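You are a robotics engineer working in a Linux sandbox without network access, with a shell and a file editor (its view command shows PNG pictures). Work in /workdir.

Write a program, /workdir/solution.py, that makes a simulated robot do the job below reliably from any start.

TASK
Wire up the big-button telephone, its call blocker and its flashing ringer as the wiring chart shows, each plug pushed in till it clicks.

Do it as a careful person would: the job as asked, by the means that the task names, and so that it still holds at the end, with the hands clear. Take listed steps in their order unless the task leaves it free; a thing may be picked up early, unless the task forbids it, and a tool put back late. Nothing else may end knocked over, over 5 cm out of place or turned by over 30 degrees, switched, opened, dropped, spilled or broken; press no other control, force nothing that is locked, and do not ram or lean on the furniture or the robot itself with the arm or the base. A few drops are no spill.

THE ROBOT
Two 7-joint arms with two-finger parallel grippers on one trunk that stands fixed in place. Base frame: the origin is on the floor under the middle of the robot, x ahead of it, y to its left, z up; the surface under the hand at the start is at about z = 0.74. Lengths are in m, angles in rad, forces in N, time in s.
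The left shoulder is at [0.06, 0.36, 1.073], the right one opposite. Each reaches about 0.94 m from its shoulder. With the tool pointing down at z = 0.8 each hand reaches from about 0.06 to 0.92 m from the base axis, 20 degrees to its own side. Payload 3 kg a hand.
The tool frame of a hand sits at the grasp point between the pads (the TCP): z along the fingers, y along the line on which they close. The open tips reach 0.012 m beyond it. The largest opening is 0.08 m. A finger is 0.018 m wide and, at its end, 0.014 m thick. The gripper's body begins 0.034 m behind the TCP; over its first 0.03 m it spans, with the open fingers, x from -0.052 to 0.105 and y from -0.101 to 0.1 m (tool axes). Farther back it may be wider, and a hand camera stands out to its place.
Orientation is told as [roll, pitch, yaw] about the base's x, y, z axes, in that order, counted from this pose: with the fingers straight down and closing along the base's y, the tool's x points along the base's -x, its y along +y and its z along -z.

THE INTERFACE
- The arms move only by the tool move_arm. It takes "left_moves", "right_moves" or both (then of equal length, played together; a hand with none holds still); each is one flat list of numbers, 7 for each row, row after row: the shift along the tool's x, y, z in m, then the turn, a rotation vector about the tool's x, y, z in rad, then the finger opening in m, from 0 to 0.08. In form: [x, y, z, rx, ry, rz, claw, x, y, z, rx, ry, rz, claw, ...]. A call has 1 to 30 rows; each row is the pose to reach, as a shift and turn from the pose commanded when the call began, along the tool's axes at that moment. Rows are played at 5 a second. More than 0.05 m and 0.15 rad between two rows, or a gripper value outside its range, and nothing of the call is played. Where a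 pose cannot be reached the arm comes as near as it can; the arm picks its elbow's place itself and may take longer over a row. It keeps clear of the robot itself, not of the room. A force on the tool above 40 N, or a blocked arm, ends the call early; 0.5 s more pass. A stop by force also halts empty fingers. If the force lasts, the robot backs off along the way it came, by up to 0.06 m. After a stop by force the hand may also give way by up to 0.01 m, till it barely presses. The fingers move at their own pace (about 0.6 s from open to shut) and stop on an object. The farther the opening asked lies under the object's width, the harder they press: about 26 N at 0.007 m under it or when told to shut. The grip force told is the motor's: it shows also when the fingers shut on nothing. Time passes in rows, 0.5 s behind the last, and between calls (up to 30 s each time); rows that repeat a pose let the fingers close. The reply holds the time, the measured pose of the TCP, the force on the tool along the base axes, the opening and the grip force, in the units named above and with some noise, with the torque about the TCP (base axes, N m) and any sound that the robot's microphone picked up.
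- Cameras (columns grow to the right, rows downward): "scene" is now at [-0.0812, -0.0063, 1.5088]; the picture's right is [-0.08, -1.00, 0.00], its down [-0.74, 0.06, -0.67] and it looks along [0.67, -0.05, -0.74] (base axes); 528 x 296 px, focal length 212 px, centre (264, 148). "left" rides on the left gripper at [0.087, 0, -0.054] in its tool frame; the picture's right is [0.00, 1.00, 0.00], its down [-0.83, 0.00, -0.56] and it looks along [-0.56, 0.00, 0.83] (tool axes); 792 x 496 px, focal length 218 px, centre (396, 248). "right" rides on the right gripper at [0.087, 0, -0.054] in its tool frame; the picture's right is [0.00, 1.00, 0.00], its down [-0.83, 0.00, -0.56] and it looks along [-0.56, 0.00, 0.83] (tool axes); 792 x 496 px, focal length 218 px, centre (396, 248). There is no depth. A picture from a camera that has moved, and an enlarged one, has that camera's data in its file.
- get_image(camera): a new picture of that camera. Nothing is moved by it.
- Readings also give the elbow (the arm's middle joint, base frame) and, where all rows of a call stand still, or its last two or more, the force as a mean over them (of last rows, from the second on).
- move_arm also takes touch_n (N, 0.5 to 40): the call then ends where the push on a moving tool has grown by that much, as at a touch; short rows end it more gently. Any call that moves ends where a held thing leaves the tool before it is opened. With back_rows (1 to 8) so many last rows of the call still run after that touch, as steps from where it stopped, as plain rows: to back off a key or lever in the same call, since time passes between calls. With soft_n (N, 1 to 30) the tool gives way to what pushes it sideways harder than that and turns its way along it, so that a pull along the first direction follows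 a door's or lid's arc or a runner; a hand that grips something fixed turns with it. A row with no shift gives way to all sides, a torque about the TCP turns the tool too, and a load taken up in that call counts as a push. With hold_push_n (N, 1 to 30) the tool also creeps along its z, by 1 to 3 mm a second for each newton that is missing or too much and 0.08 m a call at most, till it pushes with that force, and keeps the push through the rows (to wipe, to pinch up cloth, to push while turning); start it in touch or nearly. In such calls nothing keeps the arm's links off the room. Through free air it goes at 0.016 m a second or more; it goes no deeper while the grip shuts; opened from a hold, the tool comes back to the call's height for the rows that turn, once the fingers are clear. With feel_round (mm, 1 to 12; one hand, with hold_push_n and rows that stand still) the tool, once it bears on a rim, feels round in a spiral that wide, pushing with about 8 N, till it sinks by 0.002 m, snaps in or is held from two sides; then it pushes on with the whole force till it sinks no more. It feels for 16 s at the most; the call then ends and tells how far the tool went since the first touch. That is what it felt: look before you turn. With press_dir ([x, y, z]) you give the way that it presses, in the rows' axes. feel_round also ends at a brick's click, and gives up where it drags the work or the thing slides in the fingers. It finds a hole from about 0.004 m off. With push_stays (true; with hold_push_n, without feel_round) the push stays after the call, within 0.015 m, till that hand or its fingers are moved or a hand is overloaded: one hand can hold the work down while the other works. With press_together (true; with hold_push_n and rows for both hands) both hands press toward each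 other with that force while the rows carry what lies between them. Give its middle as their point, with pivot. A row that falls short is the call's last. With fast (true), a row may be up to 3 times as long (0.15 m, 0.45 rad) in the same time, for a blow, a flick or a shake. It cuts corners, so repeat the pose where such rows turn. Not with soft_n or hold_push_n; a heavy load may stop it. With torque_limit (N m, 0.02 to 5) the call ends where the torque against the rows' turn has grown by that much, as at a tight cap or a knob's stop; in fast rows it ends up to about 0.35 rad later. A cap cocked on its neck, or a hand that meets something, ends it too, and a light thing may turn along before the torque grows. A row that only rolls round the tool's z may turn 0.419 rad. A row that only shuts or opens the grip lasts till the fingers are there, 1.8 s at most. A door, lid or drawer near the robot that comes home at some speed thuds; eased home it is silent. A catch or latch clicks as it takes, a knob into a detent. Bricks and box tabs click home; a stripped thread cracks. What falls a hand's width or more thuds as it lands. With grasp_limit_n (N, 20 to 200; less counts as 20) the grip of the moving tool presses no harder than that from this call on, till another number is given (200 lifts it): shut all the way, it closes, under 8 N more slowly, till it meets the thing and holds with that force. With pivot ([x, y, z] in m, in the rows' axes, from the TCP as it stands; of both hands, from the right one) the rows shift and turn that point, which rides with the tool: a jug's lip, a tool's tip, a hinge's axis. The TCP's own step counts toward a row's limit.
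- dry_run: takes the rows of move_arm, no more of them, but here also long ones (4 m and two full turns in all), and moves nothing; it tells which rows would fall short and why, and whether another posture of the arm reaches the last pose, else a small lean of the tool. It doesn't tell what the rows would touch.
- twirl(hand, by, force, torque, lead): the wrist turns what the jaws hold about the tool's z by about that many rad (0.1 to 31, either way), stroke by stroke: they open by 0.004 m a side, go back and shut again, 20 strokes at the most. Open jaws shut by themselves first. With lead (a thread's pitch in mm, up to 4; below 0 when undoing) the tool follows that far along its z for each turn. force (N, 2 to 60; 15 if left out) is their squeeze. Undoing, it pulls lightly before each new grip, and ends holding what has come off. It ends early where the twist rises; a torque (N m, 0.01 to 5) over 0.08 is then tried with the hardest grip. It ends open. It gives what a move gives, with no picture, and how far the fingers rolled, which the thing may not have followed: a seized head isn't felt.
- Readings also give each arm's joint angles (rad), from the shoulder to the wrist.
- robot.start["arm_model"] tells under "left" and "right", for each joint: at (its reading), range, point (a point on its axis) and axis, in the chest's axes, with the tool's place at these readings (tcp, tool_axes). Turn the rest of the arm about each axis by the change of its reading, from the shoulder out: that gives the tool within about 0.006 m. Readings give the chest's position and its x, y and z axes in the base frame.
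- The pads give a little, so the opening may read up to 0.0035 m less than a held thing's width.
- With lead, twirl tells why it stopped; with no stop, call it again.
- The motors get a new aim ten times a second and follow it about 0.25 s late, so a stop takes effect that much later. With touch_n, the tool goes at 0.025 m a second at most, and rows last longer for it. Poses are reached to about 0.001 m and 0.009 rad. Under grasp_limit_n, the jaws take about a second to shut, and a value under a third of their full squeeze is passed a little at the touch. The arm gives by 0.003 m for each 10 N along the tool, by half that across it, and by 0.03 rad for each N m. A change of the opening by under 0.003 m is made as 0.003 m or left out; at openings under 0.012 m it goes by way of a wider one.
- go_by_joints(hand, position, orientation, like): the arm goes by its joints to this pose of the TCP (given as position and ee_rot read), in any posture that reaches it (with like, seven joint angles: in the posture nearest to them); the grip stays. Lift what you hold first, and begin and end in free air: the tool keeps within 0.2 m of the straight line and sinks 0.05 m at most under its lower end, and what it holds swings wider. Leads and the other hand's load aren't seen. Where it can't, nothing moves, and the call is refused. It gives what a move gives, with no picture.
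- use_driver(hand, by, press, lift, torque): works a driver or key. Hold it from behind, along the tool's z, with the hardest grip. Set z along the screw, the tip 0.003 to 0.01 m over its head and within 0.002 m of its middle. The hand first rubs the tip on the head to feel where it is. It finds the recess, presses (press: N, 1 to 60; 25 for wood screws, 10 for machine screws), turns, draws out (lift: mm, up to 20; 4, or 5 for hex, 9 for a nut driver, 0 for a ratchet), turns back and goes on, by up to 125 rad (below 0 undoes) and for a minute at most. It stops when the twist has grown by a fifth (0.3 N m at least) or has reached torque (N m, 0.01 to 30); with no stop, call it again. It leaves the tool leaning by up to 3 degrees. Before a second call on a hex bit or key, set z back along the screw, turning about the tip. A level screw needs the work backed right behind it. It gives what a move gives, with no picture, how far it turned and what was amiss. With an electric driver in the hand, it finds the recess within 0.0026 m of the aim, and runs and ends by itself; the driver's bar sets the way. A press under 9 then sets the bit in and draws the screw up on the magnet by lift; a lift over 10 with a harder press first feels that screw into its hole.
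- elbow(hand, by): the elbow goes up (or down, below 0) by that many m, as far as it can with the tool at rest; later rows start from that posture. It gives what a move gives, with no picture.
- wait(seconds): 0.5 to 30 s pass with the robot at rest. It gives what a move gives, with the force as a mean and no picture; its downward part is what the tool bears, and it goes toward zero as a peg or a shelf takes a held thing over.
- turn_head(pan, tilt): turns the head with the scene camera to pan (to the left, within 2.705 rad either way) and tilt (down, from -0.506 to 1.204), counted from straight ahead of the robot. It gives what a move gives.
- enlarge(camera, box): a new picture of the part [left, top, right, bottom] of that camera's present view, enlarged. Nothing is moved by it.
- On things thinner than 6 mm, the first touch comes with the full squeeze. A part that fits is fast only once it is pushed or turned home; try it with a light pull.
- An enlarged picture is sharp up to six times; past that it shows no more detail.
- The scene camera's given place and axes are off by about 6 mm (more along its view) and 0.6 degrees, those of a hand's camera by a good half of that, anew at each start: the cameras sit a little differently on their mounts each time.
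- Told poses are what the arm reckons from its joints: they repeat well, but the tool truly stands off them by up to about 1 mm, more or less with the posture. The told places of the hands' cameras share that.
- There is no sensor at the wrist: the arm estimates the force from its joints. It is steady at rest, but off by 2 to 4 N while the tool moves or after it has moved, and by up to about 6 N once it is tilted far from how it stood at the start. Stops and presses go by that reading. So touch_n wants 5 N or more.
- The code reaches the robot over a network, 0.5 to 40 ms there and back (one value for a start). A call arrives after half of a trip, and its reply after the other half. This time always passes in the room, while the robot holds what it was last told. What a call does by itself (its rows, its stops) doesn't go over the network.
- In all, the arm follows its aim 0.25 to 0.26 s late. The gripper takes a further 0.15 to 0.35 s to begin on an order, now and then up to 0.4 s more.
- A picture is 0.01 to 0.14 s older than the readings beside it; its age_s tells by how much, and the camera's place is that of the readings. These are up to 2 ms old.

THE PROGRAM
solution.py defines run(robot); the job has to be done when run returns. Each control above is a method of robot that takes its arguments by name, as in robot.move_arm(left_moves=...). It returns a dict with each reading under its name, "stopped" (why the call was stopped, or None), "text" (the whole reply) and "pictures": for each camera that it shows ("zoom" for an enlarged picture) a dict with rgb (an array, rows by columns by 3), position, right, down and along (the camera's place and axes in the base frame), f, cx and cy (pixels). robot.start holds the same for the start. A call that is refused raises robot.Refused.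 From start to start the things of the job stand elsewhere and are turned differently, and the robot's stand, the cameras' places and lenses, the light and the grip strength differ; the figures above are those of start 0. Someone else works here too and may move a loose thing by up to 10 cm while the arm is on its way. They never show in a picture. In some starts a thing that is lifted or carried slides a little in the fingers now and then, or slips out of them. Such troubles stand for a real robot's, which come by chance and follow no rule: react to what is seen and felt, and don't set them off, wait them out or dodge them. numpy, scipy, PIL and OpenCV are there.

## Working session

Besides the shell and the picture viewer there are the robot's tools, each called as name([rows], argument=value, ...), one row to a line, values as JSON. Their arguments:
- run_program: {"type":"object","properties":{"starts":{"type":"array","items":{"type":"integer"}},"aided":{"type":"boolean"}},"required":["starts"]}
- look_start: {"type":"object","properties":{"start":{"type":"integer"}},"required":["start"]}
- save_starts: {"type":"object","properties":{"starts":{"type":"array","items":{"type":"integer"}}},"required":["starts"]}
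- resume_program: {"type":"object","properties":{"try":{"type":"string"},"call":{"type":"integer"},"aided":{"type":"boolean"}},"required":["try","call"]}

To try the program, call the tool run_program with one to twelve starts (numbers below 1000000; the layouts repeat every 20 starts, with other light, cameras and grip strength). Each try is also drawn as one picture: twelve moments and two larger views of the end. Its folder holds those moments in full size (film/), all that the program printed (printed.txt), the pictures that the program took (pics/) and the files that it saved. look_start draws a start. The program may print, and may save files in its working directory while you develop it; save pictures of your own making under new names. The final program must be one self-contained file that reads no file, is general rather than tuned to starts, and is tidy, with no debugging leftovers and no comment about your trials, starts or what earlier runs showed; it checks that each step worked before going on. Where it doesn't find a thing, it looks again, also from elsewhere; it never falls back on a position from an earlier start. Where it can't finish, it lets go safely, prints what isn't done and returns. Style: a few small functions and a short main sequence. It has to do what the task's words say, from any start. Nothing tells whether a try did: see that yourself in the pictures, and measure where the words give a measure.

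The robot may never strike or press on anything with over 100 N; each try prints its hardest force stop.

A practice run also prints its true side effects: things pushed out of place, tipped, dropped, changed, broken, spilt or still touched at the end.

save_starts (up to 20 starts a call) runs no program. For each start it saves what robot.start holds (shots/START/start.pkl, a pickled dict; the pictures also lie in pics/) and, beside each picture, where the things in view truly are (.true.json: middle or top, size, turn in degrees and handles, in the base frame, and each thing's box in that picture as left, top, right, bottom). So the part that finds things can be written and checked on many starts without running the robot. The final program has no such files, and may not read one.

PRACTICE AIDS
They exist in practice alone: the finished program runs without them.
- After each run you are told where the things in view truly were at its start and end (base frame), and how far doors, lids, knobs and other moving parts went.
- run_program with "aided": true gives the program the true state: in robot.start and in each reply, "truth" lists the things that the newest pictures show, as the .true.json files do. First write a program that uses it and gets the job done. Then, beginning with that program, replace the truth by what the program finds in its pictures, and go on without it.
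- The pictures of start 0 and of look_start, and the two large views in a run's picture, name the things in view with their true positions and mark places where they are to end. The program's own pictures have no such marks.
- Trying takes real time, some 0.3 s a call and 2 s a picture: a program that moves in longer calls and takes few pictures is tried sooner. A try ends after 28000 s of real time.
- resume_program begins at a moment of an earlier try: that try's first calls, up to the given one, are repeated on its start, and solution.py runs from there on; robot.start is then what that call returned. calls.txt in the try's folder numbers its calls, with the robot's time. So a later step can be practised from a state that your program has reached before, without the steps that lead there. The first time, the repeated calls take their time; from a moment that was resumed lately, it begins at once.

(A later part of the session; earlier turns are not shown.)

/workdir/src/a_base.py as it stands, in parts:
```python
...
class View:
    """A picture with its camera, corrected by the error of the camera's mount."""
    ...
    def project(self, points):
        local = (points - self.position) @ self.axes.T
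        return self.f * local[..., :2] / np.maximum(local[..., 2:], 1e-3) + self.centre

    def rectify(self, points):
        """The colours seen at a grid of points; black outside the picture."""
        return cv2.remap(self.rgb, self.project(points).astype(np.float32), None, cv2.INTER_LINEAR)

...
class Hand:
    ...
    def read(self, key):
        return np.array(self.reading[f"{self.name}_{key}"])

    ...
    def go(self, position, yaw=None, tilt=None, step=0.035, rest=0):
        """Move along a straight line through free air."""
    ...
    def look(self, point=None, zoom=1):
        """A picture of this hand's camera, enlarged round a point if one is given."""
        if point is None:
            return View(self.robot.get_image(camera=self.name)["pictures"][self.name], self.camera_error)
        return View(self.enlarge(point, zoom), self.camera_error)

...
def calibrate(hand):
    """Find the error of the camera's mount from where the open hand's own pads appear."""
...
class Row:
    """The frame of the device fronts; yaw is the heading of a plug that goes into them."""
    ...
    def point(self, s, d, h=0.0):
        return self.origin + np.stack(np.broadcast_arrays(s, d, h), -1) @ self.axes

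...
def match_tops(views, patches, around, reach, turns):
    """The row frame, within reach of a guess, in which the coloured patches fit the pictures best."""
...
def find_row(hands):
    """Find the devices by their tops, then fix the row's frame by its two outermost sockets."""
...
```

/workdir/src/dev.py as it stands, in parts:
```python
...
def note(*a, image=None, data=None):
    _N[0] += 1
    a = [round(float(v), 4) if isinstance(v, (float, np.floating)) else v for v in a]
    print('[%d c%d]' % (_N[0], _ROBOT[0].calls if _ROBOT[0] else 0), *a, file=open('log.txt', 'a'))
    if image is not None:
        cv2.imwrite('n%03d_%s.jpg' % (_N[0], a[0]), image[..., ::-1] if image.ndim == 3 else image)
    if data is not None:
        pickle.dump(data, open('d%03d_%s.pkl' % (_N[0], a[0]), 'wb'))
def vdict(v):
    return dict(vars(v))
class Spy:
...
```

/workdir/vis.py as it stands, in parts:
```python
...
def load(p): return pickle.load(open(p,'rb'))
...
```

```bash
cd /workdir && ls && cat src/a_base.py && cat src/dev.py && tail -60 solution.py
```

```text
cal.py
cal2.py
lib0.py
lib1.py
mont.py
pics
runs
shots
solution.py
src
start0
tmp
tri.py
vis.py
"""Wire up the big-button telephone, its call blocker and its flashing ringer."""
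import itertools
from collections import namedtuple

import cv2
import numpy as np
from scipy.ndimage import gaussian_filter, map_coordinates
from scipy.optimize import least_squares
from scipy.spatial.transform import Rotation

UP = np.array([0.0, 0.0, 1.0])
TOOL_DOWN = np.diag([-1.0, 1.0, -1.0])
CAMERA_IN_TOOL = np.array([0.087, 0.0, -0.054])
TABLE_Z = 0.74

# The five devices stand in one row with their fronts flush. Places are given in the row's
# frame: s to the right of the line terminal's socket, d out from the fronts, h above the table.
SOCKET_H = 0.030
DEVICE_H = 0.056
Socket = namedtuple("Socket", "name lead s face")  # face: brightness of the front round it
SOCKETS = [
    Socket("line terminal LINE", "grey", 0.0, 0.9),
    Socket("call blocker LINE", "grey", 0.104, 0.1),
    Socket("call blocker PHONE", "white", 0.150, 0.1),
    Socket("call blocker 6 V", "black", 0.196, 0.1),
    Socket("power block 6 V", "black", 0.291, 0.45),
    Socket("power block 9 V", "red", 0.339, 0.45),
    Socket("telephone LINE", "white", 0.465, 0.9),
    Socket("telephone BELL", "blue", 0.555, 0.9),
    Socket("flashing ringer BELL", "blue", 0.692, 0.9),
    Socket("flashing ringer 9 V", "red", 0.748, 0.9),
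]

# The devices' tops as coloured patches: from s, to s, from depth, to depth (mm), colour.
WOOD = (150, 85, 50)
TELEPHONE_TOP = [(410, 610, 0, 186, (205, 195, 160))] + [
    (423 + 36 * i, 454 + 36 * i, 34 + 36 * j, 64 + 36 * j, (95, 95, 95)) for i in range(3) for j in range(4)]
FIXED_TOPS = [
    (-34, 34, 0, 50, (215, 210, 200)),
    (80, 220, 0, 80, (70, 70, 70)), (93, 164, 30, 70, (160, 175, 145)), (179, 211, 34, 66, (190, 60, 60)),
    (265, 365, 0, 62, (125, 125, 128)), (287, 347, 28, 54, (195, 195, 195)),
    (660, 780, 0, 76, (205, 205, 200)), (730, 770, 30, 70, (215, 130, 40)),
]

# Plugs: width of the body, length of the metal tip, size of the socket's mouth.
Kind = namedtuple("Kind", "round width tip mouth")
MODULAR = Kind(False, 0.015, 0.014, (0.0114, 0.0076))
BARREL = Kind(True, 0.012, 0.010, (0.0058, 0.0058))
JACK = Kind(True, 0.012, 0.015, (0.0038, 0.0038))
LEADS = {"grey": MODULAR, "white": MODULAR, "black": BARREL, "red": BARREL, "blue": JACK}


class Setback(Exception):
    """A step did not work out; the scene has to be looked at afresh."""


def heading(angle):
    return np.array([np.cos(angle), np.sin(angle), 0.0])


def wrap(angle):
    return (angle + np.pi) % (2 * np.pi) - np.pi


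def attitude(yaw, tilt):
    """Tool axes with the camera behind the heading and the fingers tilted forward."""
    return Rotation.from_euler("yz", [-tilt, yaw]).as_matrix() @ TOOL_DOWN


# ---------------------------------------------------------------- cameras and arms

class View:
    """A picture with its camera, corrected by the error of the camera's mount."""

    def __init__(self, picture, error=np.zeros(4)):
        axes = np.array([picture["right"], picture["down"], picture["along"]])
        self.rgb = picture["rgb"]
        self.position = picture["position"] + error[:3] @ axes
        self.axes = Rotation.from_rotvec([0, 0, error[3]]).as_matrix() @ axes
        self.f = picture["f"]
        self.centre = np.array([picture["cx"], picture["cy"]]) - 0.5

    def project(self, points):
        local = (points - self.position) @ self.axes.T
        return self.f * local[..., :2] / np.maximum(local[..., 2:], 1e-3) + self.centre

    def rectify(self, points):
        """The colours seen at a grid of points; black outside the picture."""
        return cv2.remap(self.rgb, self.project(points).astype(np.float32), None, cv2.INTER_LINEAR)

    def sample(self, image, points):
        pixels = self.project(points)
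        return map_coordinates(image, [pixels[..., 1], pixels[..., 0]], order=1, mode="nearest")


class Hand:
    """One arm with its gripper and camera."""

    def __init__(self, robot, name):
        self.robot, self.name = robot, name
        self.side = 1 if name == "left" else -1
        self.reading = robot.start
        self.yaw = self.tilt = 0.0
        self.opening = 0.08
        self.camera_error = np.zeros(4)

    def read(self, key):
        return np.array(self.reading[f"{self.name}_{key}"])

    @property
    def position(self):
        return self.read("position")

    @property
    def axes(self):
        return Rotation.from_euler("xyz", self.read("ee_rot")).as_matrix() @ TOOL_DOWN

    def rows(self, poses):
        here, axes = self.position, self.axes
        return [[*axes.T @ (position - here), *Rotation.from_matrix(axes.T @ attitude(yaw, tilt)).as_rotvec(),
                 self.opening] for position, yaw, tilt in poses]

    def play(self, rows, **options):
        self.reading = self.robot.move_arm(**{f"{self.name}_moves": np.ravel(rows).tolist()}, **options)
        return self.reading["stopped"]

    def go(self, position, yaw=None, tilt=None, step=0.035, rest=0):
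        """Move along a straight line through free air."""
        start = np.r_[self.position, self.yaw, self.tilt]
        end = np.r_[position, self.yaw if yaw is None else yaw, self.tilt if tilt is None else tilt]
        count = int(max(np.linalg.norm((end - start)[:3]) / step, np.linalg.norm((end - start)[3:]) / 0.11)) + 1
        path = np.r_[np.linspace(start, end, count + 1)[1:], np.tile(end, (rest, 1))]
        for part in np.array_split(path, len(path) // 22 + 1):
            stopped = self.play(self.rows((pose[:3], *pose[3:]) for pose in part))
            if stopped or np.linalg.norm(self.position - part[-1, :3]) > 0.006:
                roll, pitch, yaw = self.read("ee_rot")
                self.yaw, self.tilt = self.yaw + wrap(yaw - self.yaw), -pitch
                raise Setback(f"the {self.name} hand did not arrive ({stopped})")
            self.yaw, self.tilt = part[-1, 3:]

    def shift(self, offset, rows=1, rest=0, **options):
        """Shift the commanded pose in equal steps; returns why it stopped early, if it did."""
        steps = np.minimum(np.arange(1, rows + rest + 1) / rows, 1)
        return self.play([[*self.axes.T @ offset * part, 0, 0, 0, self.opening] for part in steps], **options)

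    def grip(self, opening):
        self.opening = opening
        self.shift(np.zeros(3), rest=3)
        return float(self.read("finger_gap"))

    def look(self, point=None, zoom=1):
        """A picture of this hand's camera, enlarged round a point if one is given."""
        if point is None:
            return View(self.robot.get_image(camera=self.name)["pictures"][self.name], self.camera_error)
        return View(self.enlarge(point, zoom), self.camera_error)

    def enlarge(self, point, zoom):
        first = self.robot.start["pictures"][self.name]
        lens_axes = np.array([[0, 1, 0], [-0.827, 0, -0.562], [-0.562, 0, 0.827]])
        local = lens_axes @ (self.axes.T @ (point - self.position) - CAMERA_IN_TOOL) - self.camera_error[:3]
        size = np.array(first["rgb"].shape[1::-1])
        half = size / 2 / zoom
        middle = np.clip(first["f"] * local[:2] / local[2] + size / 2, half, size - half)
        box = np.r_[middle - half, middle + half].round().astype(int).tolist()
        return self.robot.enlarge(camera=self.name, box=box)["pictures"]["zoom"]


def pad_borders(gap, outward):
    """Points (tool frame) along the four borders between the black pads and the light fingers."""
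    t = np.linspace(0, 1, 14)[:, None]
    lines = []
    for side in (1, -1):
        y = gap / 2 + outward
        lines.append([0.0086, side * (y + 0.0094), -0.004] + t * [0, 0, 0.012])
        lines.append([-0.007, side * (y + 0.0080), -0.0063] + t * [0.013, 0, 0])
    return np.array(lines)


def calibrate(hand):
    """Find the error of the camera's mount from where the open hand's own pads appear."""
    picture = hand.enlarge(hand.position, 2.4)
    grey = gaussian_filter(picture["rgb"].mean(2), 0.7)

    def borders(outward):
        return pad_borders(0.08, outward) @ hand.axes.T + hand.position

    view = View(picture)
    trials = np.array(list(itertools.product(range(-11, 12), range(-11, 12), range(-20, 21)))) / 1000
    shifts = (trials @ view.axes)[:, None, None]
    light, dark = (view.sample(np.log(grey + 10), borders(outward) - shifts) for outward in (0.001, -0.001))
    contrast = np.clip(light - dark, -1, 0.6).mean(2)
    error = np.r_[trials[np.argmax(contrast.mean(1) + contrast.min(1))], 0]
    offsets = np.linspace(-0.0012, 0.0012, 49)
    for _ in range(3):
        view = View(picture, error)
        across = np.array([borders(outward) for outward in offsets])
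        weight = np.maximum(np.gradient(view.sample(grey, across), axis=0), 1e-3)[..., None] ** 3
        seen = view.project((across * weight).sum(0) / weight.sum(0))

        def misses(trial):
            lines = View(picture, trial).project(borders(0))
            along = lines[:, -1:] - lines[:, :1]
            normal = along[..., ::-1] * [1, -1] / np.linalg.norm(along, axis=2, keepdims=True)
            return ((seen - lines) * normal).sum(2).ravel()

        fit = least_squares(misses, error, loss="soft_l1", f_scale=0.3, x_scale=[1e-3, 1e-3, 1e-3, 1e-2])
        error = fit.x
    if np.median(abs(fit.fun)) > 0.6:
        raise Setback(f"the {hand.name} camera could not make out its own fingers")
    hand.camera_error = error


# ---------------------------------------------------------------- the row of devices

class Row:
    """The frame of the device fronts; yaw is the heading of a plug that goes into them."""

    def __init__(self, origin, yaw):
        self.origin, self.yaw = origin, yaw
        self.axes = np.array([heading(yaw - np.pi / 2), -heading(yaw), UP])

    def point(self, s, d, h=0.0):
        return self.origin + np.stack(np.broadcast_arrays(s, d, h), -1) @ self.axes

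    def place(self, point):
        return (point - self.origin) @ self.axes.T


def match_tops(views, patches, around, reach, turns):
    """The row frame, within reach of a guess, in which the coloured patches fit the pictures best."""
    cell = 0.003
    corners = np.array([patch[:4] for patch in patches]) / 1000
    s = np.arange(corners[:, 0].min() - 0.02, corners[:, 1].max() + 0.02, cell)
    depth = np.arange(0, corners[:, 3].max() + 0.02, cell)
    template = np.tile(np.float32(WOOD), (len(depth), len(s), 1))
    for (left, right, near, far), patch in zip(corners, patches):
        template[np.ix_((depth >= near) & (depth < far), (s >= left) & (s < right))] = patch[4]
    margin = int(reach / cell)
    wide_s, wide_depth = (axis[0] + cell * np.arange(-margin, len(axis) + margin) for axis in (s, depth))
    best = (-1, None)
    for turn in turns:
        row = Row(around.origin, around.yaw + turn)
        row.origin = row.origin + around.point(s.mean(), 0) - row.point(s.mean(), 0)
        grid = row.point(wide_s[None], -wide_depth[:, None], DEVICE_H)
        fit = np.mean([cv2.matchTemplate(view.rectify(grid).astype(np.float32), template, cv2.TM_CCOEFF_NORMED)
                       for view in views], axis=0)
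        i, j = np.unravel_index(fit.argmax(), fit.shape)
        if fit[i, j] > best[0]:
            best = fit[i, j], Row(row.point((j - margin) * cell, (margin - i) * cell), row.yaw)
    return best


def sight_socket(hand, socket, guess, row, zoom, reach):
    """The camera's place and the point of the front's plane where it sees the socket's mouth."""
    cell = 0.00015
    kind = LEADS[socket.lead]
    view = hand.look(guess, zoom)

    def grid(half_width, half_height):
        return np.meshgrid(*(cell * np.arange(-int(half / cell), int(half / cell) + 1)
                             for half in (half_width, half_height)))

    u, v = grid(*np.add(kind.mouth, 0.006) / 2)
    if kind.round:
        outside = np.hypot(u, v) - kind.mouth[0] / 2
    else:
        outside = np.maximum(abs(u) - kind.mouth[0] / 2, abs(v) - kind.mouth[1] / 2)
    template = np.interp(outside, [-0.0001, 0.0001, 0.0005, 0.0007], [0.05, 0.45, 0.45, socket.face])
    wide_u, wide_v = grid(u.max() + reach, v.max() + 0.007)
    points = guess + wide_u[..., None] * row.axes[0] + wide_v[..., None] * UP
    front = view.rectify(points).astype(np.float32).mean(2)
    fit = cv2.matchTemplate(front, template.astype(np.float32), cv2.TM_CCOEFF_NORMED)
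    i, j = np.unravel_index(fit.argmax(), fit.shape)
    note("socket", socket.name, fit[i, j], image=front)
    if fit[i, j] < 0.55:
        return None
    return view.position, points[i + len(u) // 2, j + u.shape[1] // 2]


def locate_socket(hand, socket, row):
    """Triangulate a socket's mouth from two sides, and from more if those disagree."""
    guess = row.point(socket.s, 0, SOCKET_H)
    rays = []
    for aside, out in ((0.035, 0.07), (-0.035, 0.07), (0.05, 0.09), (-0.05, 0.09), (0.0, 0.08)):
        hand.go(row.point(socket.s - aside * hand.side, out, 0.085), row.yaw, 0.3, rest=2)
        ray = sight_socket(hand, socket, guess, row, 4, 0.02)
        if ray is None:
            continue
        for other in rays:
            mouth, miss = meet(ray, other)
            apart = np.linalg.norm(ray[0] - other[0]) > 0.045
            note("meet", socket.name, miss, row.place(mouth))
            if apart and miss < 0.001 and np.linalg.norm(mouth - guess) < 0.025:
                return mouth
        rays.append(ray)
    raise Setback(f"{socket.name} was not found")


def meet(first, second):
    """The point nearest to two rays, each given by two points, and how far they pass apart."""
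    (a, b), (c, d) = first, second
    t, u = np.linalg.lstsq(np.c_[b - a, c - d], c - a, rcond=None)[0]
    p, q = a + t * (b - a), c + u * (d - c)
    return (p + q) / 2, np.linalg.norm(p - q)


def find_row(hands):
    """Find the devices by their tops, then fix the row's frame by its two outermost sockets."""
    for x, height in ((0.60, 1.05), (0.52, 1.08), (0.66, 1.03)):
        for hand in hands[::-1]:
            hand.go([x, 0.2 * hand.side, height], 0.0, -0.4, rest=1)
        fit, row = match_tops([hand.look() for hand in hands], FIXED_TOPS + TELEPHONE_TOP,
                              Row(np.array([0.7, 0.37, TABLE_Z]), 0.0), 0.27, np.radians(np.arange(-24, 24.1, 1)))
        note("row", fit, row.origin, row.yaw)
        if fit < 0.3:
            continue
        try:
            ends = []
            for hand, socket in zip(hands, (SOCKETS[0], SOCKETS[-1])):
                hand.go(row.point(socket.s, 0.1, 0.18), row.yaw, 0.3)
                ends.append(locate_socket(hand, socket, row))
                hand.go(row.point(socket.s, 0.1, 0.18))
        except Setback:
            continue
        along = ends[1] - ends[0]
        note("ends", ends, np.linalg.norm(along))
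        if abs(np.linalg.norm(along) - SOCKETS[-1].s) < 0.008:
            origin = np.r_[ends[0][:2], (ends[0][2] + ends[1][2]) / 2 - SOCKET_H]
            return Row(origin, np.arctan2(along[0], -along[1]))
    raise Setback("the devices were not found")


# ---- dev hooks
import pickle, time
np.set_printoptions(precision=4, suppress=True, linewidth=200)
_N = [0]
_ROBOT = [None]
def note(*a, image=None, data=None):
    _N[0] += 1
    a = [round(float(v), 4) if isinstance(v, (float, np.floating)) else v for v in a]
    print('[%d c%d]' % (_N[0], _ROBOT[0].calls if _ROBOT[0] else 0), *a, file=open('log.txt', 'a'))
    if image is not None:
        cv2.imwrite('n%03d_%s.jpg' % (_N[0], a[0]), image[..., ::-1] if image.ndim == 3 else image)
    if data is not None:
        pickle.dump(data, open('d%03d_%s.pkl' % (_N[0], a[0]), 'wb'))
def vdict(v):
    return dict(vars(v))
class Spy:
    def __init__(s, r):
        s.r = r; s.start = r.start; s.Refused = r.Refused; s.calls = 0; s.truth = r.start.get('truth'); _ROBOT[0] = s
    def __getattr__(s, k):
        f = getattr(s.r, k)
        def g(**kw):
            r = f(**kw); s.calls += k != 'dry_run'
            if 'truth' in r: s.truth = r['truth']
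            if r.get('heard'): note('heard', r['heard'])
            if r.get('stopped') and 'as much as was asked' not in r['stopped']: note('stopped', r['stopped'])
            return r
        return g
        try:
            ends = []
            for hand, socket in zip(hands, (SOCKETS[0], SOCKETS[-1])):
                hand.go(row.point(socket.s, 0.1, 0.18), row.yaw, 0.3)
                ends.append(locate_socket(hand, socket, row))
                hand.go(row.point(socket.s, 0.1, 0.18))
        except Setback:
            continue
        along = ends[1] - ends[0]
        note("ends", ends, np.linalg.norm(along))
        if abs(np.linalg.norm(along) - SOCKETS[-1].s) < 0.008:
            origin = np.r_[ends[0][:2], (ends[0][2] + ends[1][2]) / 2 - SOCKET_H]
            return Row(origin, np.arctan2(along[0], -along[1]))
    raise Setback("the devices were not found")


# ---- dev hooks
import pickle, time
np.set_printoptions(precision=4, suppress=True, linewidth=200)
_N = [0]
_ROBOT = [None]
def note(*a, image=None, data=None):
    _N[0] += 1
    a = [round(float(v), 4) if isinstance(v, (float, np.floating)) else v for v in a]
    print('[%d c%d]' % (_N[0], _ROBOT[0].calls if _ROBOT[0] else 0), *a, file=open('log.txt', 'a'))
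    if image is not None:
        cv2.imwrite('n%03d_%s.jpg' % (_N[0], a[0]), image[..., ::-1] if image.ndim == 3 else image)
    if data is not None:
        pickle.dump(data, open('d%03d_%s.pkl' % (_N[0], a[0]), 'wb'))
def vdict(v):
    return dict(vars(v))
class Spy:
    def __init__(s, r):
        s.r = r; s.start = r.start; s.Refused = r.Refused; s.calls = 0; s.truth = r.start.get('truth'); _ROBOT[0] = s
    def __getattr__(s, k):
        f = getattr(s.r, k)
        def g(**kw):
            r = f(**kw); s.calls += k != 'dry_run'
            if 'truth' in r: s.truth = r['truth']
            if r.get('heard'): note('heard', r['heard'])
            if r.get('stopped') and 'as much as was asked' not in r['stopped']: note('stopped', r['stopped'])
            return r
        return g
def run(robot):
    robot=Spy(robot)
    hands=[Hand(robot,'left'),Hand(robot,'right')]
    for h in hands: calibrate(h); note('cal',h.camera_error*1000)
    row=find_row(hands); note('final',row.origin,row.yaw)
    for h,s in zip(hands,(0.12,0.62)):
        h.go(row.point(s,0.045,0.17),row.yaw,-0.5,rest=2)
    vs=[]
    for h,s in zip(hands,(0.12,0.62)):
        for ds in (-0.2,0.2): vs.append(vdict(h.look(row.point(s+ds,0.14),2)))
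        vs.append(vdict(h.look()))
    note('survey',data=(vs,vars(row)))
    for h,so in ((hands[0],SOCKETS[1:6]),(hands[1],SOCKETS[8:4:-1])):
        for k in so:
            try: locate_socket(h,k,row)
            except Setback as e: note('fail',e)
        h.go(row.point(0.37-0.4*h.side,0.1,0.2),row.yaw,0)
```

```bash
cd /workdir && ls runs | tail -30 && cat runs/011_start0/log.txt && cat runs/011_start3/log.txt; ls runs/011_start0 runs/011_start0/pics; cat vis.py mont.py
```

```text
002_start1
003_start0
004_start0
005_start0
006_start0
006_start10
006_start11
006_start12
006_start13
006_start17
006_start19
006_start2
006_start3
006_start4
006_start8
006_start9
007_start0
007_start20
008_start0
009_start0
010_start0
011_start0
011_start3
[1 c1] cal [-1.2489 -0.3956 -6.6659  2.6551]
[2 c2] cal [ 2.4955 -5.8692 -6.461  -5.245 ]
[3 c6] row 0.5019 [0.6405 0.2702 0.74  ] -0.0349
[4 c9] socket line terminal LINE 0.8573
[5 c11] socket line terminal LINE 0.8577
[6 c11] meet line terminal LINE 0.0003 [-0.0017  0.0033  0.0303]
[7 c15] socket flashing ringer 9 V 0.9584
[8 c17] socket flashing ringer 9 V 0.961
[9 c17] meet flashing ringer 9 V 0.0004 [0.7466 0.0012 0.0297]
[10 c18] ends [array([0.6373, 0.272 , 0.7703]), array([ 0.6132, -0.4758,  0.7697])] 0.7482
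[11 c18] final [0.6373 0.272  0.74  ] -0.0321
[12 c26] survey
[13 c28] socket call blocker LINE 0.4326
[14 c30] socket call blocker LINE 0.431
[15 c32] socket call blocker LINE 0.4236
[16 c34] socket call blocker LINE 0.4215
[17 c36] socket call blocker LINE 0.4294
[18 c36] fail call blocker LINE was not found
[19 c38] socket call blocker PHONE 0.4098
[20 c40] socket call blocker PHONE 0.4103
[21 c42] socket call blocker PHONE 0.4226
[22 c44] socket call blocker PHONE 0.4433
[23 c46] socket call blocker PHONE 0.4133
[24 c46] fail call blocker PHONE was not found
[25 c48] socket call blocker 6 V 0.4429
[26 c50] socket call blocker 6 V 0.4292
[27 c52] socket call blocker 6 V 0.4341
[28 c54] socket call blocker 6 V 0.4476
[29 c56] socket call blocker 6 V 0.4331
[30 c56] fail call blocker 6 V was not found
[31 c58] socket power block 6 V 0.8988
[32 c60] socket power block 6 V 0.9014
[33 c60] meet power block 6 V 0.0 [ 0.291  -0.      0.0302]
[34 c62] socket power block 9 V 0.8781
[35 c64] socket power block 9 V 0.8819
[36 c64] meet power block 9 V 0.0001 [0.3391 0.     0.0299]
[37 c67] socket flashing ringer BELL 0.9442
[38 c69] socket flashing ringer BELL 0.9484
[39 c69] meet flashing ringer BELL 0.0003 [0.6922 0.0004 0.0299]
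[40 c71] socket telephone BELL 0.9662
[41 c73] socket telephone BELL 0.9643
[42 c73] meet telephone BELL 0.0 [ 0.5553 -0.      0.0299]
[43 c75] socket telephone LINE 0.9179
[44 c77] socket telephone LINE 0.9177
[45 c77] meet telephone LINE 0.0 [0.4653 0.0015 0.0302]
[46 c79] socket power block 9 V 0.8998
[47 c81] socket power block 9 V 0.9006
[48 c81] meet power block 9 V 0.0003 [0.3394 0.0004 0.0299]
[1 c1] cal [-1.444  -7.0291  9.3571 -5.3756]
[2 c2] cal [-1.2096  3.2744 -2.3445 -4.5482]
[3 c6] row 0.3134 [1.1986 0.4689 0.74  ] -0.4189
[4 c11] row 0.3291 [1.1333 0.3075 0.74  ] -0.4189
[5 c16] row 0.2816 [1.2078 0.4747 0.74  ] -0.4189
runs/011_start0:
calls.txt
d012_survey.pkl
film
film.png
log.txt
n004_socket.jpg
n005_socket.jpg
n007_socket.jpg
n008_socket.jpg
n013_socket.jpg
n014_socket.jpg
n015_socket.jpg
n016_socket.jpg
n017_socket.jpg
n019_socket.jpg
n020_socket.jpg
n021_socket.jpg
n022_socket.jpg
n023_socket.jpg
n025_socket.jpg
n026_socket.jpg
n027_socket.jpg
n028_socket.jpg
n029_socket.jpg
n031_socket.jpg
n032_socket.jpg
n034_socket.jpg
n035_socket.jpg
n037_socket.jpg
n038_socket.jpg
n040_socket.jpg
n041_socket.jpg
n043_socket.jpg
n044_socket.jpg
n046_socket.jpg
n047_socket.jpg
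pics
printed.txt
solution.py

runs/011_start0/pics:
000_left.json
000_left.png
000_right.json
000_right.png
000_scene.json
000_scene.png
001_zoom.json
001_zoom.png
002_zoom.json
002_zoom.png
006_left.json
006_left.png
007_right.json
007_right.png
011_zoom.json
011_zoom.png
013_zoom.json
013_zoom.png
018_zoom.json
018_zoom.png
020_zoom.json
020_zoom.png
025_zoom.json
025_zoom.png
026_zoom.json
026_zoom.png
027_left.json
027_left.png
028_zoom.json
028_zoom.png
029_zoom.json
029_zoom.png
030_right.json
030_right.png
033_zoom.json
033_zoom.png
035_zoom.json
035_zoom.png
037_zoom.json
037_zoom.png
039_zoom.json
039_zoom.png
042_zoom.json
042_zoom.png
044_zoom.json
044_zoom.png
046_zoom.json
046_zoom.png
048_zoom.json
048_zoom.png
051_zoom.json
051_zoom.png
053_zoom.json
053_zoom.png
055_zoom.json
055_zoom.png
057_zoom.json
057_zoom.png
060_zoom.json
060_zoom.png
062_zoom.json
062_zoom.png
064_zoom.json
064_zoom.png
066_zoom.json
066_zoom.png
069_zoom.json
069_zoom.png
071_zoom.json
071_zoom.png
073_zoom.json
073_zoom.png
077_zoom.json
077_zoom.png
079_zoom.json
079_zoom.png
082_zoom.json
082_zoom.png
084_zoom.json
084_zoom.png
086_zoom.json
086_zoom.png
088_zoom.json
088_zoom.png
091_zoom.json
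091_zoom.png
093_zoom.json
093_zoom.png
import numpy as np, cv2, pickle
from scipy.spatial.transform import Rotation as Rot
np.set_printoptions(precision=4,suppress=True,linewidth=200)
def load(p): return pickle.load(open(p,'rb'))
def axes(c): return np.array([c['right'],c['down'],c['along']])
def proj(c,P):
    q=(np.asarray(P)-c['position'])@axes(c).T
    return np.stack([c['f']*q[...,0]/q[...,2]+c['cx']-.5,c['f']*q[...,1]/q[...,2]+c['cy']-.5],-1)
def ray(c,u,v):
    d=axes(c).T@[(u+.5-c['cx'])/c['f'],(v+.5-c['cy'])/c['f'],1]; return d/np.linalg.norm(d)
def rect(c,o,a,b,w,h,res):
    U,V=np.meshgrid(np.arange(w)*res,np.arange(h)*res)
    P=np.array(o)+U[...,None]*np.array(a)+V[...,None]*np.array(b)
    uv=proj(c,P).astype(np.float32)
    return cv2.remap(c['rgb'],uv[...,0],uv[...,1],cv2.INTER_LINEAR)
import pickle,sys
from PIL import Image
d=sys.argv[1]; ns=sys.argv[2:]
W=Image.new('RGB',(792*min(2,len(ns)),496*((len(ns)+1)//2)))
for i,n in enumerate(ns):
    p,_=pickle.load(open(f'{d}/{n}.pkl','rb'))
    W.paste(Image.fromarray(p['rgb']).rotate(180),((i%2)*792,(i//2)*496))
W.save('/workdir/tmp/v.png')
```

```bash
cd /workdir && python3 -c "
from PIL import Image
W=Image.new('RGB',(1584,992))
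for i,f in enumerate(['runs/011_start3/pics/'+n for n in sorted(__import__('os').listdir('runs/011_start3/pics')) if n.endswith('png') and ('left' in n or 'right' in n) and not n.startswith('000')][:2]+['runs/011_start0/pics/033_zoom.png','runs/011_start0/pics/057_zoom.png']):
    W.paste(Image.open(f).rotate(180),((i%2)*792,(i//2)*496))
W.save('tmp/v.png')"
```

```text
(no output)
```

View /workdir/tmp/v.png

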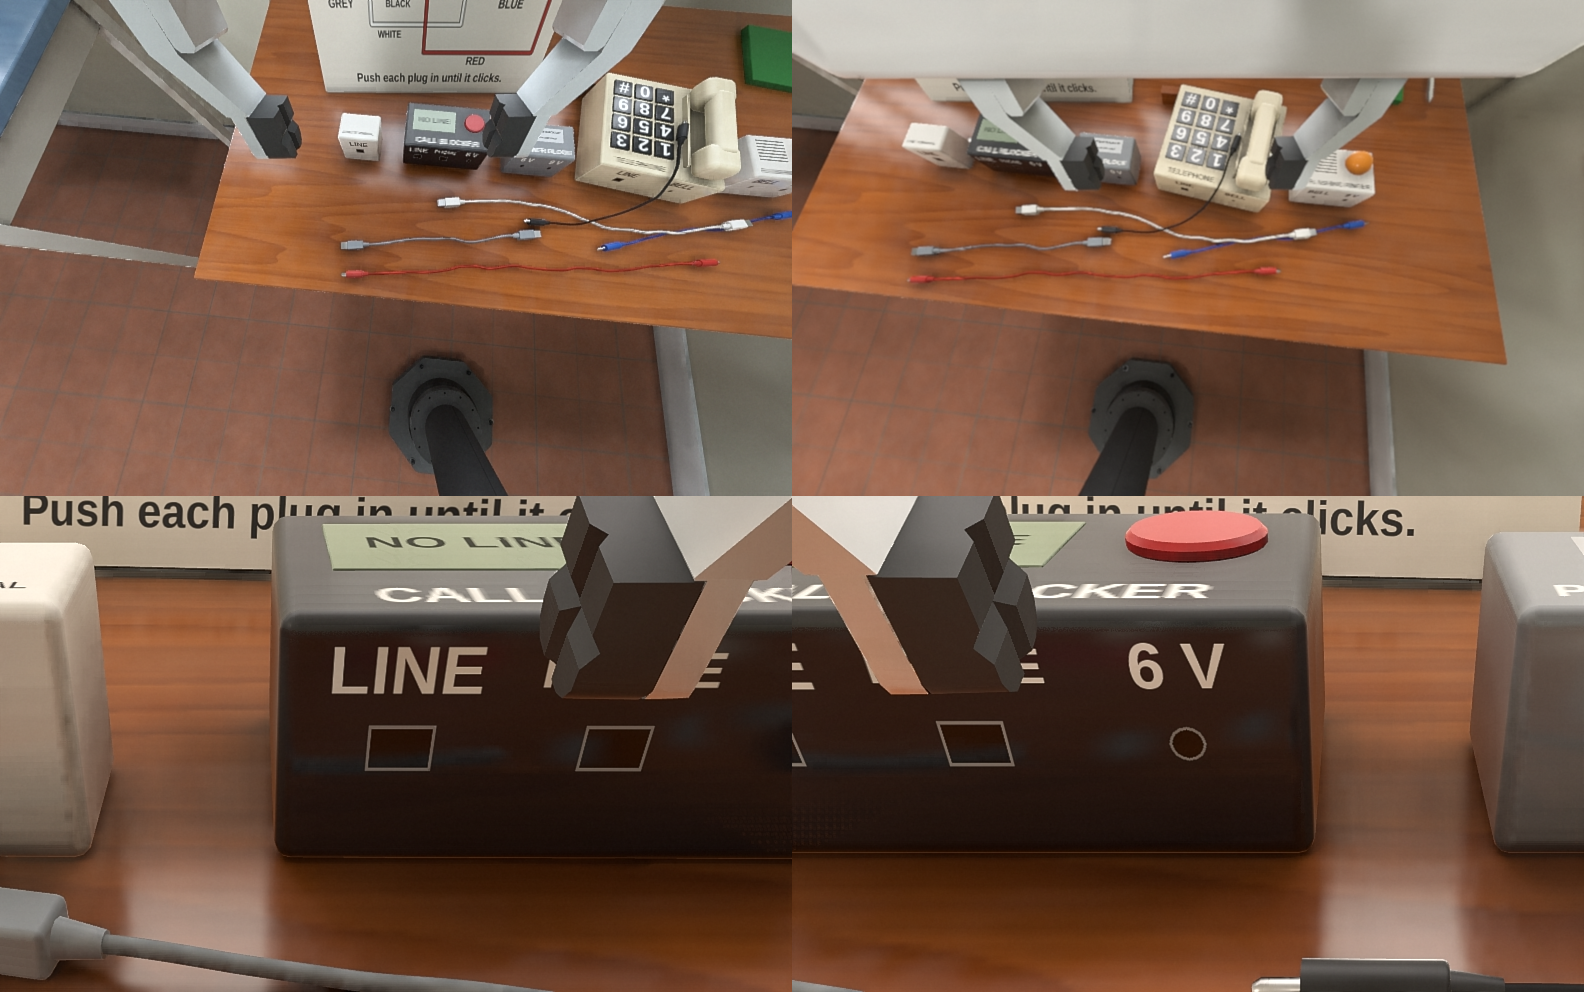

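```bash
cd /workdir && cat > tmp/t1.py <<'E'
import sys,json; sys.path.insert(0,'/workdir/src')
exec(open('/workdir/src/a_base.py').read())
from PIL import Image
np.set_printoptions(precision=2,suppress=True,linewidth=220)
print(cv2.__version__)
def pic(p):
    j=json.load(open(p+'.json')); j={k:(np.array(v) if isinstance(v,list) else v) for k,v in j.items()}; j['rgb']=np.array(Image.open(p+'.png').convert('RGB')); return j
print(json.load(open('runs/011_start0/pics/033_zoom.json')))
row=Row(np.array([0.6373,0.272,0.74]),-0.0321)
E={'l':np.array([-1.2489,-0.3956,-6.6659,2.6551])/1000,'r':np.array([2.4955,-5.8692,-6.461,-5.245])/1000}
out=[]
for n,s,e in (('033',.104,'l'),('053',.196,'l'),('066',.291,'l'),('082',.555,'r'),('086',.465,'r'),('020',.748,'r')):
    v=View(pic(f'runs/011_start0/pics/{n}_zoom'),E[e])
    u=np.arange(-100,101)*.0001
    im=v.rectify(row.point(s+u[None],0,0.03-u[:,None]))
    out.append(im)
    g=im.mean(2)
    for name,prof in (('h',g[97:104].mean(0)),('v',g[:,97:104].mean(1))):
        d=np.gradient(gaussian_filter(prof,.7)); idx=[i for i in range(1,200) if abs(d[i])>4 and abs(d[i])>=abs(d[i-1]) and abs(d[i])>abs(d[i+1])]
        print(n,name,[(round(u[i]*1000,1),int(d[i])) for i in idx], int(prof[100]),int(prof.max()),int(prof[10]))
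Image.fromarray(np.hstack(out)).save('tmp/v.png')
E
python3 tmp/t1.py
```

```text
4.12.0
{'position': [0.467, 0.2073, 0.8509], 'right': [0.0243, 0.9997, 0.0047], 'down': [0.6237, -0.0188, 0.7814], 'along': [0.7813, -0.016, -0.624], 'f': 872.5, 'cx': 552.0, 'cy': 48.0, 'age_s': 0.031}
033 h [(np.float64(-7.1), 16), (np.float64(-6.4), -18), (np.float64(6.6), 20), (np.float64(7.2), -18)] 19 94 27
033 v [(np.float64(-5.6), 15), (np.float64(-4.7), -23), (np.float64(4.4), 18), (np.float64(5.1), -19)] 19 97 27
053 h [(np.float64(-3.9), 15), (np.float64(-3.2), -16), (np.float64(3.5), 16), (np.float64(4.2), -15)] 21 97 33
053 v [(np.float64(-4.1), 16), (np.float64(-3.4), -17), (np.float64(3.2), 17), (np.float64(3.7), -14)] 21 96 31
066 h [(np.float64(-3.8), 7), (np.float64(-3.2), -20), (np.float64(3.5), 18), (np.float64(4.1), -7)] 11 96 73
066 v [(np.float64(-4.0), 5), (np.float64(-3.4), -20), (np.float64(3.1), 19), (np.float64(3.6), -8)] 12 97 82
082 h [(np.float64(-2.8), -5), (np.float64(-1.9), -13), (np.float64(2.4), 12), (np.float64(3.3), 4)] 1 93 89
082 v [(np.float64(-2.9), -6), (np.float64(-1.9), -13), (np.float64(2.3), 11), (np.float64(3.2), 4)] 2 97 96
086 h [(np.float64(-7.2), -6), (np.float64(-6.4), -13), (np.float64(6.5), 14), (np.float64(7.3), 4)] 8 92 90
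086 v [(np.float64(-5.1), -5), (np.float64(-4.2), -13), (np.float64(4.9), 12), (np.float64(5.7), 5)] 9 98 97
020 h [(np.float64(-3.8), -6), (np.float64(-3.1), -11), (np.float64(3.4), 11), (np.float64(4.2), 7)] 13 105 103
020 v [(np.float64(-3.5), -7), (np.float64(-2.8), -12), (np.float64(3.7), 10), (np.float64(4.4), 6)] 13 109 108
```

View /workdir/tmp/v.png

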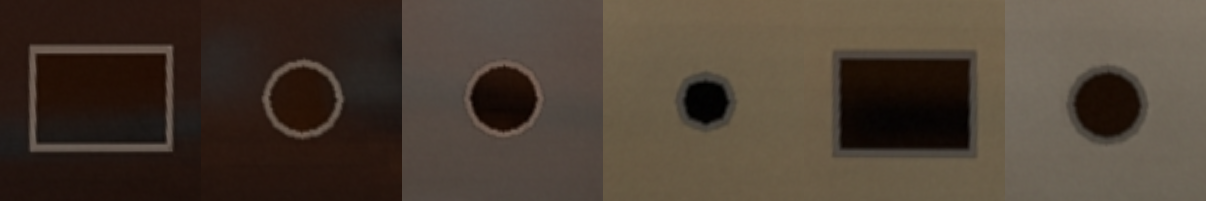

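```bash
cd /workdir && python3 - <<'E'
import re
s=open('src/a_base.py').read()
s=s.replace('0.0, 0.9)','0.0, 1.2)').replace(', 0.9),',', 1.2),').replace(', 0.1),',', 0.3),').replace(', 0.45),',', 0.8),')
s=s.replace('# face: brightness of the front round it','# face: brightness of the front against the rim')
s=s.replace('(0.0114, 0.0076)','(0.013, 0.0091)').replace('(0.0058, 0.0058)','(0.0066, 0.0066)').replace('(0.0038, 0.0038)','(0.0043, 0.0043)')
s=s.replace('[-0.0001, 0.0001, 0.0005, 0.0007], [0.05, 0.45, 0.45, socket.face]','[-0.0002, 0.0002, 0.0004, 0.0008], [0.15, 1, 1, socket.face]')
s=s.replace('''        """The colours seen at a grid of points; black outside the picture."""
        return cv2.remap(self.rgb, self.project(points).astype(np.float32), None, cv2.INTER_LINEAR)
''','''        """The colours seen at a grid of points."""
        return cv2.remap(self.rgb, self.project(points).astype(np.float32), None, cv2.INTER_LINEAR,
                         borderMode=cv2.BORDER_REPLICATE).astype(np.float32)
''')
s=s.replace('''class Hand:
''','''def mosaic(views, points):
    """The colours at a grid of points, each taken from the nearest camera."""
    nearest = np.argmin([np.linalg.norm(points - view.position, axis=-1) for view in views], axis=0)
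    return np.choose(nearest[..., None], [view.rectify(points) for view in views])


class Hand:
''')
s=s.replace('''    depth = np.arange(0, corners[:, 3].max() + 0.02, cell)
''','''    depth = np.arange(0, 0.1, cell)
''')
s=s.replace('''        fit = np.mean([cv2.matchTemplate(view.rectify(grid).astype(np.float32), template, cv2.TM_CCOEFF_NORMED)
                       for view in views], axis=0)
''','''        fit = cv2.matchTemplate(mosaic(views, grid), template, cv2.TM_CCOEFF_NORMED)
''')
s=s.replace("front = view.rectify(points).astype(np.float32).mean(2)","front = view.rectify(points).mean(2)")
s=s.replace('''((0.60, 1.05), (0.52, 1.08), (0.66, 1.03))''','''((0.63, 1.05), (0.55, 1.08), (0.68, 1.08))''').replace("height], 0.0, -0.4, rest=1)","height], 0.0, 0.05, rest=1)")
s=s.replace('''        fit, row = match_tops([hand.look() for hand in hands], FIXED''','''        views = [hand.look() for hand in hands]
        note("tops", data=[vdict(v) for v in views])
        fit, row = match_tops(views, FIXED''')
open('src/a_base.py','w').write(s)
d=open('src/dev.py').read()
d=d.replace("image[..., ::-1] if image.ndim == 3 else image)","np.clip(image[..., ::-1] if image.ndim == 3 else image, 0, 255).astype(np.uint8))")
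open('src/dev.py','w').write(d)
E
cat src/a_base.py src/dev.py > solution.py; cat >> solution.py <<'E'
def run(robot):
    robot=Spy(robot)
    hands=[Hand(robot,'left'),Hand(robot,'right')]
    for h in hands: calibrate(h); note('cal',h.camera_error*1000)
    row=find_row(hands); note('final',row.origin,row.yaw)
    vs=[]
    for ss in ((-0.02,0.79),(0.22,0.55)):
        for h,s in zip(hands,ss):
            h.go(row.point(s,0.08,0.16),row.yaw,-0.55,rest=2)
            vs.append(vdict(h.look(row.point(s,0.14),1.7))); vs.append(vdict(h.look()))
    note('survey',data=(vs,vars(row),robot.truth))
E
```

```text
(no output)
```

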